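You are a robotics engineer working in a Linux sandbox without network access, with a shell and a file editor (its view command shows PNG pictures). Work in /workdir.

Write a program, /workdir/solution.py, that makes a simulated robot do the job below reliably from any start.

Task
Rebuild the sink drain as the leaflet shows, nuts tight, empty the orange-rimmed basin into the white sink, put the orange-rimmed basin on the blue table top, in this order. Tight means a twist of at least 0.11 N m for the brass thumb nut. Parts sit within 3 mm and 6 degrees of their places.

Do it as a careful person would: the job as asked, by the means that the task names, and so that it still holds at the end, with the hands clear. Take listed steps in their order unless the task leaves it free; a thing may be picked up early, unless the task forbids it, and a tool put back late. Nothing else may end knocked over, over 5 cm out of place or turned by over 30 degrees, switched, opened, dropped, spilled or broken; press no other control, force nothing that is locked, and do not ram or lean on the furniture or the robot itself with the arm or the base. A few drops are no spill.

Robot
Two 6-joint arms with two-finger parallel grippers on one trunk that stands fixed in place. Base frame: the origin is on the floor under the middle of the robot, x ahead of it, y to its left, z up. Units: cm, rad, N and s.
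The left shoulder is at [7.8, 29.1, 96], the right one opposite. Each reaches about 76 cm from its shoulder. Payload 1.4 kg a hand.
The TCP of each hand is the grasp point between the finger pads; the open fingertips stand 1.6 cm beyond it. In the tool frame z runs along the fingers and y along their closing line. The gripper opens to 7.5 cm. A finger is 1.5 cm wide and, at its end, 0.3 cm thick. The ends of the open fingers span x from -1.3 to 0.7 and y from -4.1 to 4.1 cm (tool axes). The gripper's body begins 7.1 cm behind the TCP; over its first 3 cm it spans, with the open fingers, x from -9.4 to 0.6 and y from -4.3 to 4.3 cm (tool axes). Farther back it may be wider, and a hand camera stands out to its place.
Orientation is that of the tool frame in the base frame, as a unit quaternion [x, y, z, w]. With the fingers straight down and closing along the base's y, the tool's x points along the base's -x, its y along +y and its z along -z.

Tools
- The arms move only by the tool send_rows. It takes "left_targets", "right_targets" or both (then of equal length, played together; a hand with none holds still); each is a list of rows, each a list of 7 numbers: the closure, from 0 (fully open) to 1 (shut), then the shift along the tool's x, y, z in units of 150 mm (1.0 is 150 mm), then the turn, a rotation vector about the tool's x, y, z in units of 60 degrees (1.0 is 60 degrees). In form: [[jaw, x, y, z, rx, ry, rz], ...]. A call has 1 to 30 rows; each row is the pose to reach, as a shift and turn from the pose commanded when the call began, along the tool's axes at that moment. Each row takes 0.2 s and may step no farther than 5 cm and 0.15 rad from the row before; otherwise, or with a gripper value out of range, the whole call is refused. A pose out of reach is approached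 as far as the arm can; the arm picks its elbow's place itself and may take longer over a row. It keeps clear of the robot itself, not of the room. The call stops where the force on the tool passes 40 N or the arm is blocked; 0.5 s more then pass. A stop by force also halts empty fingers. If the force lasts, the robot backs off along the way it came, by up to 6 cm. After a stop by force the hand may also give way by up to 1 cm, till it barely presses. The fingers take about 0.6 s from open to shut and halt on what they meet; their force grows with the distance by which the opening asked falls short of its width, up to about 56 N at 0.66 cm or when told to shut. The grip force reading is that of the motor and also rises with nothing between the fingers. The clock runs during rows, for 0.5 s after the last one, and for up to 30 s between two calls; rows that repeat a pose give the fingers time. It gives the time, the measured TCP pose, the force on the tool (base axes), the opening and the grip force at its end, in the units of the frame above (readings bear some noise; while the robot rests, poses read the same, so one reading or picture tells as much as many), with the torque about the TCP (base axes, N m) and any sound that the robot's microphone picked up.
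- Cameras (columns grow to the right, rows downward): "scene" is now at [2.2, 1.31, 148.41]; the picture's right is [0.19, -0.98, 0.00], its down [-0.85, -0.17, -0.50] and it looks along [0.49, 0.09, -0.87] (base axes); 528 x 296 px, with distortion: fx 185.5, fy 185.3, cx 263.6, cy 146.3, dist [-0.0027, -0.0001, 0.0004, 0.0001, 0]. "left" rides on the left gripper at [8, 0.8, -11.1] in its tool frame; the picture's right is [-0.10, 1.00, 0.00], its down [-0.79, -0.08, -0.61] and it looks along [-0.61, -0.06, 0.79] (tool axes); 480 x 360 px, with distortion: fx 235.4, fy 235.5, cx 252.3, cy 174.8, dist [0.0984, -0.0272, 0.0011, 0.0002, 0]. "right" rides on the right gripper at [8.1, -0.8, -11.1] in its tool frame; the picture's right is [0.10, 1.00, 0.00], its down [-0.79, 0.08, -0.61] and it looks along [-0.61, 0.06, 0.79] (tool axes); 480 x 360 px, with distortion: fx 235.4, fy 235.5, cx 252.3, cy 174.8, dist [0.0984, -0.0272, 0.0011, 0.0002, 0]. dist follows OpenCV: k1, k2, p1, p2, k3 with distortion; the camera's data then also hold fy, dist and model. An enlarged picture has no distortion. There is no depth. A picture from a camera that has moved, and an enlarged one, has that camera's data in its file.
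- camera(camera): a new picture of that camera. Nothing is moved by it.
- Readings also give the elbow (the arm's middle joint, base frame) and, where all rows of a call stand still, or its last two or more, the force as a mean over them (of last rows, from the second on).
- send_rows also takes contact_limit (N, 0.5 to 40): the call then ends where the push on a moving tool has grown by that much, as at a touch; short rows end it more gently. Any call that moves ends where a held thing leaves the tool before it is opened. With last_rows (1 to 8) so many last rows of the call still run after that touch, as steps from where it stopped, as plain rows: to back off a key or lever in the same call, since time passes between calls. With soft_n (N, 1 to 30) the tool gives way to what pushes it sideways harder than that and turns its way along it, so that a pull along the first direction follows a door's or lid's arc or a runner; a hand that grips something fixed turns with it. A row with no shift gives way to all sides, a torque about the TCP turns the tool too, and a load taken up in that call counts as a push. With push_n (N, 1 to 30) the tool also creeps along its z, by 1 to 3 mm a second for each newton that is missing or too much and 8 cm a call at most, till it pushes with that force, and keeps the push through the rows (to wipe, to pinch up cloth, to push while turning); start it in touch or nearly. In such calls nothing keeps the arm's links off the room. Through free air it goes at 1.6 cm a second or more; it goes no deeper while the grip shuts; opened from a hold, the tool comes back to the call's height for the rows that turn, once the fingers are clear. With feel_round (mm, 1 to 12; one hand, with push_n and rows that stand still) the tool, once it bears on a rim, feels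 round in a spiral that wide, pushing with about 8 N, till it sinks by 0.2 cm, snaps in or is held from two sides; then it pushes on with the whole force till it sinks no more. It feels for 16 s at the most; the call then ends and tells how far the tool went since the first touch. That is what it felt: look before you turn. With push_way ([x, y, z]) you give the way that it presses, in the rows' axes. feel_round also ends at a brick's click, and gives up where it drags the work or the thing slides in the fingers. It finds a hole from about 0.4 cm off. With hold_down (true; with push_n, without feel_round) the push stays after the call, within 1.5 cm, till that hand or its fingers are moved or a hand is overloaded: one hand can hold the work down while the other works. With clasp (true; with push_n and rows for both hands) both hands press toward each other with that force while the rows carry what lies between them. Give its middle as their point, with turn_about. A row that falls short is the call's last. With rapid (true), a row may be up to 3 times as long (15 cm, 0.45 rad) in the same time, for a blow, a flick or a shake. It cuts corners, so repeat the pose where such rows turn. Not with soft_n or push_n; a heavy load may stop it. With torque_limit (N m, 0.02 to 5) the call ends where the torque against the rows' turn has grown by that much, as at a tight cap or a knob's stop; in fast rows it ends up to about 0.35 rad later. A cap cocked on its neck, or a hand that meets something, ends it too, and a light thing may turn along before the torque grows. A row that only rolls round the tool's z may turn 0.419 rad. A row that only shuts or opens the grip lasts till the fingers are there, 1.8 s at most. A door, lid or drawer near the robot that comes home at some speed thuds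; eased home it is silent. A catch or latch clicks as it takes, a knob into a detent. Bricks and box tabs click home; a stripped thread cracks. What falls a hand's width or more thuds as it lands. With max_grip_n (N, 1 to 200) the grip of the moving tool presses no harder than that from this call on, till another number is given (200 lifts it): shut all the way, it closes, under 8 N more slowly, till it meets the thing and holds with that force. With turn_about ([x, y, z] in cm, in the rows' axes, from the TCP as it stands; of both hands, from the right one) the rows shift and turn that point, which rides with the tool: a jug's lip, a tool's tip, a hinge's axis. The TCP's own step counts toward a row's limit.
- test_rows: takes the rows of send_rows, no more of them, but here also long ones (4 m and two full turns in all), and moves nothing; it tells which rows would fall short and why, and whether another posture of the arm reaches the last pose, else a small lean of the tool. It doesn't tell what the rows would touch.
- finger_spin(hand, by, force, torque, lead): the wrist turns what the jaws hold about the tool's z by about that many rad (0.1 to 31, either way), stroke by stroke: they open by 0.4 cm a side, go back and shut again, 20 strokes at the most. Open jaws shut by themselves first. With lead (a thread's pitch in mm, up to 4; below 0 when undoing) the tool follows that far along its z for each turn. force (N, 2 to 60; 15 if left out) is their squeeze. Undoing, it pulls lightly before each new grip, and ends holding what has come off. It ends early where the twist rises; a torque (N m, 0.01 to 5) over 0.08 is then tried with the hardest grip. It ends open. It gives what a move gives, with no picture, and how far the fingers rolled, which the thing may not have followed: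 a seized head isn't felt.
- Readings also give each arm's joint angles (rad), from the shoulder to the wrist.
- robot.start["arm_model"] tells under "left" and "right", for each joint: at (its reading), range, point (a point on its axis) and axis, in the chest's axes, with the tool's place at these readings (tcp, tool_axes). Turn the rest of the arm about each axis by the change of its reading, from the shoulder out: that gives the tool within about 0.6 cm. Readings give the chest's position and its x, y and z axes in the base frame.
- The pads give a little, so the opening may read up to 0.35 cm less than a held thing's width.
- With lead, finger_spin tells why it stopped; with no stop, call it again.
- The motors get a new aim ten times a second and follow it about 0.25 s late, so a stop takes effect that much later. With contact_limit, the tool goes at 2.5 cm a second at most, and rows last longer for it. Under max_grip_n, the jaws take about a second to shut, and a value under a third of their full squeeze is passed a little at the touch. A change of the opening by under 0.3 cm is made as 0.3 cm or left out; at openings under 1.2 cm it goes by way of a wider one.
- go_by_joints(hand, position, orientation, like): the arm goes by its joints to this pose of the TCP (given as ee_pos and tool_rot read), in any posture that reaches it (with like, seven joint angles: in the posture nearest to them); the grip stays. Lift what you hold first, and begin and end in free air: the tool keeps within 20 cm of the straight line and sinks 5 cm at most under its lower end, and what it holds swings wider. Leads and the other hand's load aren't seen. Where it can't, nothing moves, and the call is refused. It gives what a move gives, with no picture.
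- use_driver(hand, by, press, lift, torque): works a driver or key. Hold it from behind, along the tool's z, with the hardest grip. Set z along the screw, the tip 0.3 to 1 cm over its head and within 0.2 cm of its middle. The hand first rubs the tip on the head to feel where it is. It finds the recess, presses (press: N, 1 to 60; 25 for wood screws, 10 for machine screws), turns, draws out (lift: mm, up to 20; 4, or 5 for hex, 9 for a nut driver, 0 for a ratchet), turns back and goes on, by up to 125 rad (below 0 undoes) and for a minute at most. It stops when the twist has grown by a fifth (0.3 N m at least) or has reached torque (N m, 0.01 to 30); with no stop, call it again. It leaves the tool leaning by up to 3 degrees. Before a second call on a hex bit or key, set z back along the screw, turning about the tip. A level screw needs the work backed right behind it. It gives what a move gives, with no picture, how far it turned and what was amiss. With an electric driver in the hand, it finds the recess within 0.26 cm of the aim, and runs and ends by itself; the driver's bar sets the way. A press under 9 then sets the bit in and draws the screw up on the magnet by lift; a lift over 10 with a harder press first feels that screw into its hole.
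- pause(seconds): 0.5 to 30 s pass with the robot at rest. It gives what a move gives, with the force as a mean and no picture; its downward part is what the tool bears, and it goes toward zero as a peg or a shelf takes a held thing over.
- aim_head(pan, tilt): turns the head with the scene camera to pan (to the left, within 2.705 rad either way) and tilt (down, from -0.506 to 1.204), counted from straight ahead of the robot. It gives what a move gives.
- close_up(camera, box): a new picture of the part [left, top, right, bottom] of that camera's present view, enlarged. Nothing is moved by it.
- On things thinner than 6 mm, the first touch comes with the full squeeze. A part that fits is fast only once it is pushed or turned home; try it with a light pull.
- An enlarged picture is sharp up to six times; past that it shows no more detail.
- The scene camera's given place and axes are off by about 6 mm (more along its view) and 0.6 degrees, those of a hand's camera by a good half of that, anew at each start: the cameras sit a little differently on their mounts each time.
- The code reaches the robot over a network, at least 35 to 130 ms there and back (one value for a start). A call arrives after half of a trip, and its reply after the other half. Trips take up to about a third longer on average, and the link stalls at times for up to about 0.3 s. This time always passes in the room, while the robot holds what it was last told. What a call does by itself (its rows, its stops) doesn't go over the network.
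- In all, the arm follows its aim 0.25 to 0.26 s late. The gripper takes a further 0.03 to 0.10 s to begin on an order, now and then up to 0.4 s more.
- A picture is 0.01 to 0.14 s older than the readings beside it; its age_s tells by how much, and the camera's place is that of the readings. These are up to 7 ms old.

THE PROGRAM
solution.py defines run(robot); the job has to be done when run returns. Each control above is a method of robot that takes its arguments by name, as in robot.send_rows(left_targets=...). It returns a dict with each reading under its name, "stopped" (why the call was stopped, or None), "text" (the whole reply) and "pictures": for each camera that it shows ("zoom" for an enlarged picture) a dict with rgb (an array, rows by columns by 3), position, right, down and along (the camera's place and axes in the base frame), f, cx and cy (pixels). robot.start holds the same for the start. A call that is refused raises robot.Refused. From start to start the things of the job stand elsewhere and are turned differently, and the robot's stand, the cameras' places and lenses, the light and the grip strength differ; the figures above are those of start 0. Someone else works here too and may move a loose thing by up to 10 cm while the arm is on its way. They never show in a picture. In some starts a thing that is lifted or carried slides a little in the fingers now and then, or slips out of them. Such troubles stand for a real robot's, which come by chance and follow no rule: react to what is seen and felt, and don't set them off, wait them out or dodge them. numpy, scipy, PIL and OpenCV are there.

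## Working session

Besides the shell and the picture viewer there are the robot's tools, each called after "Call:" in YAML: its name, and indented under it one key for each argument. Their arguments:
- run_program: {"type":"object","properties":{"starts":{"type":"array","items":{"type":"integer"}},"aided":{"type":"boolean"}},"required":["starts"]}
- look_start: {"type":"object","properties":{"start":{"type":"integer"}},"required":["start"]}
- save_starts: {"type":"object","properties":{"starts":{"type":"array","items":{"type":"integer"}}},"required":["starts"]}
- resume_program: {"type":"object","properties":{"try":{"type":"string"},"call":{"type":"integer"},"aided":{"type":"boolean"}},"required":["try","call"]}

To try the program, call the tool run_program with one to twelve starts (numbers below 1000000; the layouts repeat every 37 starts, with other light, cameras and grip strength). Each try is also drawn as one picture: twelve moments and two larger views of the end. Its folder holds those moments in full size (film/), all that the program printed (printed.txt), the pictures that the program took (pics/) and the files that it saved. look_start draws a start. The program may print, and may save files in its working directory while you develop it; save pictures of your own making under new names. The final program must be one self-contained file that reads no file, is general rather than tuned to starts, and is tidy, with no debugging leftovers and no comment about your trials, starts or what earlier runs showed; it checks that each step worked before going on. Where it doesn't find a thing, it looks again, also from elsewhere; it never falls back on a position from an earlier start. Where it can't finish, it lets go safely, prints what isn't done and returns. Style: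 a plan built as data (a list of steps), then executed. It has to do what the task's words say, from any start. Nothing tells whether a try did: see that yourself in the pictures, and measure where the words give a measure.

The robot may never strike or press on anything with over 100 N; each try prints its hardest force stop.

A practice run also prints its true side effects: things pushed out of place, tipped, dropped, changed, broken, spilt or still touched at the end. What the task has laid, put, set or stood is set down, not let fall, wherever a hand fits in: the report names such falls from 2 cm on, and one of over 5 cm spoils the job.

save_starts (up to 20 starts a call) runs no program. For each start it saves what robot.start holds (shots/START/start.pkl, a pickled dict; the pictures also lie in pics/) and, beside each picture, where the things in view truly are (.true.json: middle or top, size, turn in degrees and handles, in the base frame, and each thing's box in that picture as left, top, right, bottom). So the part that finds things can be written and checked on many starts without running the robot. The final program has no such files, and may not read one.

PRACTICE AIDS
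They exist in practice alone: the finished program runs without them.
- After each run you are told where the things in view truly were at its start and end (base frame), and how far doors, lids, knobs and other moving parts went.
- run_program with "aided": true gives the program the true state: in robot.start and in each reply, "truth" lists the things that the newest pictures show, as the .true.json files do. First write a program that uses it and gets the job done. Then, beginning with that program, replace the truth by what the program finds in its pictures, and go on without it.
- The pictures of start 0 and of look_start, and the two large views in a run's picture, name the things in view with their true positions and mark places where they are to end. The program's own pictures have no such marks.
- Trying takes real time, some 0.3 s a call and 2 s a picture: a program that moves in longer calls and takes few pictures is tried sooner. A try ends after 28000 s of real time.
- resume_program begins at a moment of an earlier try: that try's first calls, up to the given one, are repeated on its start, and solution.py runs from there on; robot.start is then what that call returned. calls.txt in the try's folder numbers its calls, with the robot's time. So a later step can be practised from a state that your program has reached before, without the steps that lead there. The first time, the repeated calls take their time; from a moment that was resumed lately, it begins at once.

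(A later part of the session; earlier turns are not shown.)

View /workdir/m.png

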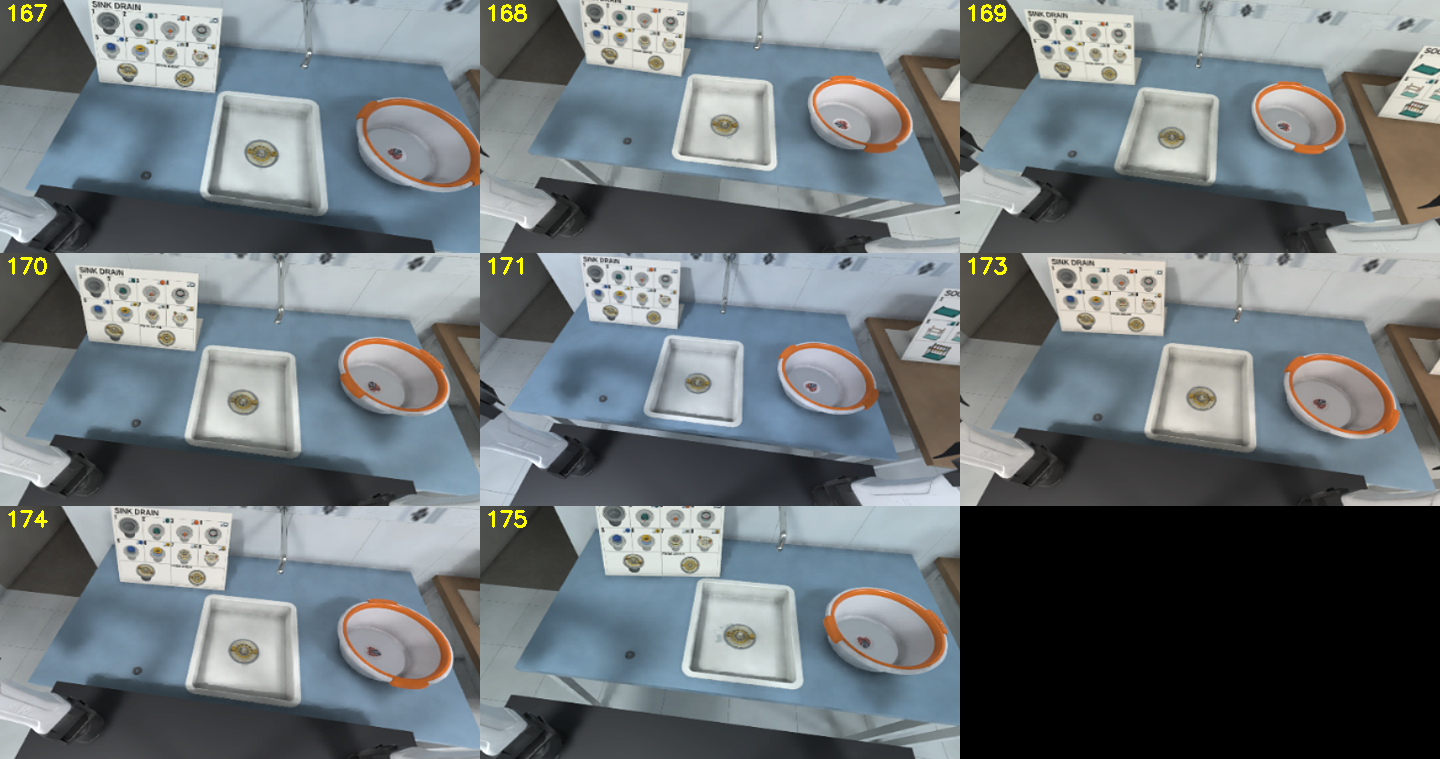

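```bash
cd /workdir/dev; cat src/f_basin.py
```

```text
# ------------------------------------------------------------------ the basin

BASIN_SHAPE = np.vstack([circle(radius, z, 24)
                         for radius, z in ((BASIN_RADIUS, 10.2), (14.5, BASIN_HEIGHT), (12.2, 5.0), (10.7, 0.0))])
LIP = np.array([14.0, 0.0, 11.5])
BASIN_WEIGHT, USUAL_WATER = 2.5, 4.2        # N
RIM_DEPTH = 5.8
CARRY_Z = 79.0
POUR_Z = 70.0
BRINK, DRY_TILT, FULL_TILT = 0.7, 1.36, 1.55        # no water runs yet; the last has run; the tilt that is aimed for
THROW = np.array([2.8, -0.25, 0.0])         # where the stream lands, from the lip

# the tilt in each row: poured faster, the stream is wider than the drain; slower, it runs down the basin's wall
POUR_TILTS = np.interp(np.arange(1, 37), (0, 2, 4, 21, 30, 34, 36), (BRINK, 0.785, 0.835, 1.09, 1.28, 1.38, FULL_TILT))

# the grip's angle from the lip, the lip's direction, and how far past the drain the lip is before the tilt begins
POURS = [(grip, direction, ahead) for grip in np.radians([-150, -142, -135, -127])
         for direction in np.radians(np.arange(-97.5, -40, 7.5)) for ahead in (10.0, 4.0)]


def rim_grip(depth=RIM_DEPTH):
    """The tool's pose astride the rim on the basin's x axis, slanting in under its skirt."""
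    along = np.array([-np.sin(0.65), 0.0, -np.cos(0.65)])
    closing = np.array([np.cos(0.65), 0.0, -np.sin(0.65)])
    R = np.c_[np.cross(closing, along), closing, along] @ rot_y(-0.36)
    return Pose(np.array([14.2, 0.0, 10.85]) + depth * along, R) @ Pose(-TIP)


def sags(hand, q, basin, water):
    """How far the joints give under the basin at a pose: for its own weight, and for so much water."""
    points, axes, _ = chain(hand.side, q)
    downhill = -basin.R[2, :2] / max(np.sin(basin.tilt), 1e-6)
    gathered = np.interp(basin.tilt, (0, 0.2, 0.4, 1.3), (0, 4.2, 6.1, 10.5))
    pool = np.r_[downhill * gathered, min(3.3, 0.8 + 3 * basin.tilt)]
    levers = basin([5.5 * UP, pool])[:, None] - hand.errors[6:9] - points
    moments = 0.01 * (levers[..., 0] * axes[:, 1] - levers[..., 1] * axes[:, 0])
    return moments * JOINT_GIVE * [[BASIN_WEIGHT], [water * ramp(basin.tilt, 1.45, 0.95)]]


def basin_margin(site, hand, basin, held):
    """Above 0 where the arm can hold the basin at a pose, and both keep clear of everything."""
    tool = basin @ held.inverse()
    q = hand.joints_for(tool)
    if joint_room(q) < 0:
        return -1.0
    joints = chain(hand.side, q)[0]
    arm = np.vstack([np.linspace(joints[k], joints[k + 1], 6) for k in (1, 2, 3)] + [wrist_points(hand.side, q)])
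    shape, body = basin(BASIN_SHAPE), tool(BODY_POINTS)
    command = q - sags(hand, q, basin, USUAL_WATER).sum(0)

    def off_other_arm(points):
        return level_distance(points, arm_root(-hand.side)).min() - 6.5

    clear = min(site.off_tap(np.vstack([shape, body])) - 1.5, site.off_tap(arm) - 5.0, site.before_leaflet(shape).min(),
                off_other_arm(shape), off_other_arm(body) - 1.0, off_other_arm(arm) - 5.0,
                (np.abs(shape) - CHEST).max(1).min(), shape[:, 0].min() - 12.0, body_clearance(tool),
                body_clearance(forward(hand.side, command)),
                body[:, 2].min() - RIM_Z - 1.5, arm[:, 2].min() - RIM_Z - 6.0,
                np.linalg.norm(shape[:, None] - arm, axis=-1).min() - 5.0)
    return min(joint_room(q), joint_room(command), clear / 15)


def tilted(site, pour, tilt):
    """The basin's pose, its x axis through the grip, that sends the stream into the drain."""
    grip, direction, ahead = pour
    R = rot_z(direction)
    lip = site.drain + R[:, 0] * np.interp(tilt, (0, BRINK, 1.3, FULL_TILT), (ahead + 2.8, 0.0, 0.0, 1.8)) - R @ THROW
    basin = Pose(lip - R @ rot_y(tilt) @ LIP, R @ rot_y(tilt) @ rot_z(grip))
    points = basin(BASIN_SHAPE)
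    least = np.maximum(max(POUR_Z, CARRY_Z - 13 * tilt), RIM_Z + 2.5 - 2.0 * np.maximum(0, site.in_sink(points) - 2.0))
    return basin.shifted(UP * (least - points[:, 2]).max())


def between(first, last):
    """Even steps from one pose of the basin to another."""
    return first.steps_to(last, 5.0, 0.25)


def least_margin(site, hand, poses, floor=0.0):
    least, held = 1.0, rim_grip().inverse()
    for pose in poses:
        least = min(least, basin_margin(site, hand, pose, held))
        if least <= floor:
            break
    return least


def plan_pour(site, hand, foot, tabs):
    """Where to grip the basin and how to tilt it, with the widest margins: the grip's direction and the pour."""
    tilts = (FULL_TILT, 0.0, BRINK, 1.27, 0.98, 0.35)
    pours = [(least_margin(site, hand, (tilted(site, pour, tilt) for tilt in tilts)), pour) for pour in POURS]
    best = (0.0, None)
    for margin, pour in sorted(pours, key=lambda choice: -choice[0]):
        if margin <= best[0]:
            break
        over_sink = tilted(site, pour, 0.0)
        for yaw in np.arange(-np.pi, np.pi, 0.1):
            place = Pose(foot, rot_z(yaw))
            if abs(wrap(yaw - tabs, np.pi)) > 0.6 and hand.room(place @ rim_grip(-4.0)) > 0.05:
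                lifted = place.shifted(UP * (CARRY_Z - TABLE_Z))
                merit = (min(margin, least_margin(site, hand, [place, lifted] + between(lifted, over_sink), best[0]))
                         - 0.01 * abs(wrap(yaw - over_sink.yaw)))
                best = (merit, (yaw, pour)) if merit > best[0] else best
    if best[1] is None:
        raise Trouble("the arm cannot pour from where the basin stands")
    return best[1]


def find_basin(site):
    if not site.sight_basin():
        raise Trouble("the basin was not found")
    return site.basin


def grip_basin(site):
    """Shut the right hand on the basin's rim.  Gives the pour that this grip was chosen for."""
    hand = site.hands["right"]
    foot = find_basin(site)
    hand.ask_gap(5.0)
    site.go_to_see(hand, foot + BASIN_HEIGHT * UP, 0.0, 0.8, 36.0)
    view = hand.look()
    foot = site.basin_in(view)
    if foot is None:
        raise Trouble("the basin is not where it was seen")
    yaw, pour = plan_pour(site, hand, foot, find_tabs(view, foot))
    place = Pose(foot, rot_z(yaw))
    site.travel(hand, place @ rim_grip(-4.0))
    hand.creep(place @ rim_grip(-3.0))
    found = fit(hand.look(), "basin", place, 0.5, 0.01)
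    if not found.good(0.5, 0.1) or norm(found.pose.p - place.p) > 2.5:
        raise Trouble("the basin is not where it was seen")
    place = Pose(found.pose.p, place.R)
    for depth in (-1.5, 0.5, 2.5, 4.3, RIM_DEPTH):
        miss = hand.creep(place @ rim_grip(depth))
    site.basin_way, hand.held = [place], hand.pose().inverse() @ place
    hand.set_gap(0.0, rows=3, max_grip_n=200)
    if norm(miss) > 0.8 or not 1.5 < hand.gap < 3.4:
        raise Trouble("the fingers missed the basin's rim")
    hand.load = "basin"
    return pour


def under_load(site, hand, basin, share=1.0):
    """The command with which the arm, bearing a share of the basin's weight, has it at a pose."""
    q = hand.joints_for(basin @ hand.held.inverse())
    if q is None:
        raise Trouble("the basin is out of the arm's reach")
    return forward(hand.side, q - share * sags(hand, q, basin, site.water).sum(0))


def carry(site, poses, shares=1.0):
    """Take the basin through poses, one in each row.  True if the arm was not stopped."""
    hand = site.hands["right"]
    done = hand.send([under_load(site, hand, *step) for step in zip(poses, np.broadcast_to(shares, len(poses)))])
    if done:
        hand.goal = poses[-1] @ hand.held.inverse()
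    elif np.isscalar(shares):
        hand.command = hand.aim = under_load(site, hand, hand.goal @ hand.held)
    return done


def shift_weight(site, first, last, lift=0.0):
    """Change the share of the standing basin's weight that the arm bears.  True if it was not stopped."""
    return all(carry(site, [site.basin_way[0].shifted(UP * lift * ramp(share, 0.67, 1.0)) for share in shares], shares)
               for shares in np.linspace(first, last, 7)[1:].reshape(3, 2))


def carry_to(site, pose, speed=8.0, watch=False):
    """Take the basin to a pose on a straight line, in short calls, between which the grip is checked."""
    hand = site.hands["right"]
    for _ in range(3):
        poses, whole = (hand.goal @ hand.held).steps_to(pose, 0.2 * speed, 0.01 * speed), True
        while poses and whole and hand.holds():
            poses, whole = poses[8:], carry(site, poses[:8])
            if watch:
                sight_basin_held(hand)
        if whole:
            return
    raise Trouble("the arm was stopped with the basin")


def weigh(site, hand):
    """Tell from how far the joints give how much water the basin holds."""
    q = hand.joints_at(hand.reading())
    own, each_newton = sags(hand, q, hand.pose() @ hand.held, 1.0)
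    give = q - hand.joints_at(hand.command) - own
    site.water = max(0.0, float(give @ each_newton / (each_newton @ each_newton)))


def sight_basin_held(hand):
    """See by its far rim how the basin has swung in the fingers, and take that into account."""
    view = hand.look()
    pivot = view.tool(-UP)
    found = fit(view, "basin", view.tool @ hand.held, 0.1, (0.03, 0.1),
                lambda points: np.linalg.norm(points - pivot, axis=1) > 19, pivot)
    held = view.tool.inverse() @ found.pose
    if not found.good(0.3, 0.1) or hand.gap < 1.5 or norm(held.axis - rim_grip().inverse().axis) > 0.25:
        raise Trouble("the basin slid in the fingers")
    hand.held = held


def pour_out(site, pour):
    """Lift the gripped basin, bring it over the sink, and tilt it evenly till it is empty."""
    hand, place = site.hands["right"], site.basin_way[0]
    if not shift_weight(site, 0.0, 1.0, lift=1.2):
        hand.load = None
        raise Trouble("the arm was stopped as it took the basin's weight")
    for height in (2.5, CARRY_Z - TABLE_Z):
        carry_to(site, place.shifted(UP * height), 3.0, watch=True)
        weigh(site, hand)
    site.basin_way.append(place.shifted(UP * (CARRY_Z - TABLE_Z)))
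    for tilt in (0.0, BRINK / 2, BRINK):
        carry_to(site, tilted(site, pour, tilt), watch=True)
        site.basin_way.append(tilted(site, pour, tilt))
    whole = carry(site, [tilted(site, pour, tilt) for tilt in POUR_TILTS])
    site.link.call("pause", seconds=3.0)
    reached = (hand.pose() @ hand.held).tilt
    site.basin_way += [tilted(site, pour, tilt) for tilt in (1.0, 1.28) if tilt < reached]
    sight_basin_held(hand)
    if not whole or (hand.pose() @ hand.held).tilt < DRY_TILT:
        raise Trouble("the basin was not tilted far enough")
    site.water = 0.0


def set_basin_down(site):
    """Take the basin back the way it came, set it down, and draw the fingers off its rim."""
    hand = site.hands["right"]
    if not site.basin_way:
        return
    while len(site.basin_way) > 1:
        carry_to(site, site.basin_way[-1])
        site.basin_way.pop()
    carry_to(site, site.basin_way[0].shifted(UP * 0.3), 3.0)
    if hand.holds():
        shift_weight(site, 1.0, 0.0)
    hand.load, site.basin_way = None, []
    hand.set_gap(5.0, rows=3)
    hand.move(hand.goal @ rim_grip().inverse() @ rim_grip(-4.0), 5.0)


def empty_basin(site):
    for tries_left in (3, 2, 1, 0):
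        try:
            return pour_out(site, grip_basin(site))
        except Trouble as trouble:
            if not tries_left:
                raise
            print("Going at it again, as %s." % trouble)
            set_basin_down(site)


def put_basin_down(site):
    """Set the basin down where it stood, and check that it stands there."""
    set_basin_down(site)
    foot = find_basin(site)
    if abs(foot[1] - site.drain[1]) > TABLE_SIDE - 5 or site.in_sink(foot) > -8:
        raise Trouble("the basin does not stand on the table top")
```

```bash
cd /workdir; for d in runs/071_start* runs/072_start*; do cmp -s solution.py $d/solution.py && echo -n "same " || echo -n "DIFF "; done; echo; wc -l solution.py; grep -nE "^(import|from) " solution.py; grep -niE "truth|open\(|pickle|\.load\(|imread|imwrite|debug|trial|todo|layout|start [0-9]|earlier|aided|sleep" solution.py; grep -n "print(" solution.py; grep -n "#" solution.py | grep -v -- "-----" | cut -c1-170; cat runs/072_start175/printed.txt
```

```text
same same same same same same same same same same same same same same same same 
2444 solution.py
7:from dataclasses import dataclass
8:from functools import lru_cache
10:import cv2
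11:import numpy as np
12:from scipy.optimize import least_squares
13:from scipy.spatial import ConvexHull
14:from scipy.spatial.transform import Rotation
1986:            print("Going at it again, as %s." % trouble)
2058:    print("The ball lies in the cup, but %.0f mm off its middle." % (10 * norm(off.p)))
2385:            print("Going at it again, as %s." % trouble)
2433:            print("The %s hand is not clear: %s." % (hand.name, trouble))
2443:            print("Stopped, as %s.  Not done: %s." % (trouble, "; ".join(name for name, *_ in PLAN[done:])))
20:FLOOR_Z = 67.0                          # of the sink, level with the drain's flange
21:SINK_INNER = np.array([19.3, 15.2])     # half sizes about the drain
23:TABLE_FRONT, TABLE_BACK, TABLE_SIDE = 24.0, 45.0, 64.0      # the top's edges, from the drain
24:TAP = np.array([15.0, -6.0, 27.0])      # the spout's end, from the drain
26:BORE = [(4.82, 0.0), (3.05, -0.6), (2.6, -2.85)]        # radius and height of the drain's steps
27:CUP_MOUTH = (1.76, -3.7)                # the same of the seated trap cup's rim
28:MIDDLE = np.zeros(3)                    # places in the drain, from its middle
41:    entry: float        # over the sink's floor, where it begins to go in
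42:    seat: float         # over the sink's floor, in the finished drain
43:    drop: float         # how far above its seat it may be let go, where the fingers get no deeper
44:    ends: float         # how far above its foot the fingers end
45:    touch: float        # how far above their ends they touch it
47:    grip_gap: float     # wider than the free gap for a part that is gripped from inside
48:    back: float = 0.0   # how far it is gripped from the fingers' middle toward their lower corner
49:    press: float = 0.0  # how much lower the fingers are sent, so that they bear on the ground
183:JOINT_GIVE = np.array([1 / 80] * 3 + [1 / 10] * 3)      # rad for each N m
274:TIP = np.array([0.0, 0.0, 1.6])         # middle of the fingers' ends, in the tool frame
276:                   (-3.4, -5.3, 0.78, 1.6), (-6.7, -9.5, 0.85, 2.4)]        # z, x from, x to, thickness
325:CHEST = np.array([16.2, 43.1, 85.7])    # front, side and top of the beam that carries the arms
459:    arc: str = "all"        # or the half that is "near" to or "far" from the camera
476:# the parts that can fall over: points of their hulls, and the tilt at which they lie on their sides
485:    support: float          # the share of the visible outline at which an edge was found
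486:    seen: float             # the share of the outline that is visible
487:    weight: np.ndarray      # what the edges tell of place and tilt, as an information matrix
613:# the height at which a thing shows its colour, between which radii, and from where on it must not
790:    # joint zeros, shift of the whole arm, give under weight, camera's shift and turn
801:        self.load = self.held = None            # what it holds, and that thing's pose in the tool frame
802:        self.failed = []                        # poses at which the work on the present part went wrong
805:        self.lag = np.zeros(3)                  # added to the commanded place, to make up for friction
807:    # ---- readings and the model
862:    # ---- pictures and calibration
931:    # ---- moving
1026:        self.loose = []                 # (kind, foot) of the parts that stand about
1027:        self.fitted = []                # kinds of the parts that are in the drain
1028:        self.basin_way = []             # the poses that the basin has passed since it was gripped
1029:        self.water = USUAL_WATER        # the weight of what it holds, in N
1034:    # ---- keeping clear
1108:    # ---- getting about
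1200:    # ---- looking about
1323:TURNS = np.arange(-1.6, 1.61, 0.2)      # of the hand's heading, from the line of the arm
1550:    if hand.load == "ball":     # slowly, lest it be flicked away; in the cup the fingers shut again behind it
1597:WITHIN_REACH = 58.0     # from an arm's root
1690:LEAN_RANGE = (-0.55, 0.72)        # of fingers whose ends are at the table
1691:WAISTS = {"cup": 2.0, "funnel": 3.05, "nut": 0.7}       # how far from its foot a fallen part is gripped
1809:# where a part that is caught on its way in is tried next: shifts from its place, x along the hand's heading
2027:    hand.lag += 0.6 * (free_lag - hand.lag)     # the press bends the arm outward, and it springs back
2064:NUT_GRIP = 26.0         # N; the fingers then slip on the nut long before its thread can strip
2065:NUT_TORQUE = 0.2        # N m
2143:BASIN_WEIGHT, USUAL_WATER = 2.5, 4.2        # N
2147:BRINK, DRY_TILT, FULL_TILT = 0.7, 1.36, 1.55        # no water runs yet; the last has run; the tilt that is aimed for
2148:THROW = np.array([2.8, -0.25, 0.0])         # where the stream lands, from the lip
2150:# the tilt in each row: poured faster, the stream is wider than the drain; slower, it runs down the basin's wall
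2153:# the grip's angle from the lip, the lip's direction, and how far past the drain the lip is before the tilt begins
2441:        except Exception as trouble:        # whatever it is, the hands must not stay as they are
```

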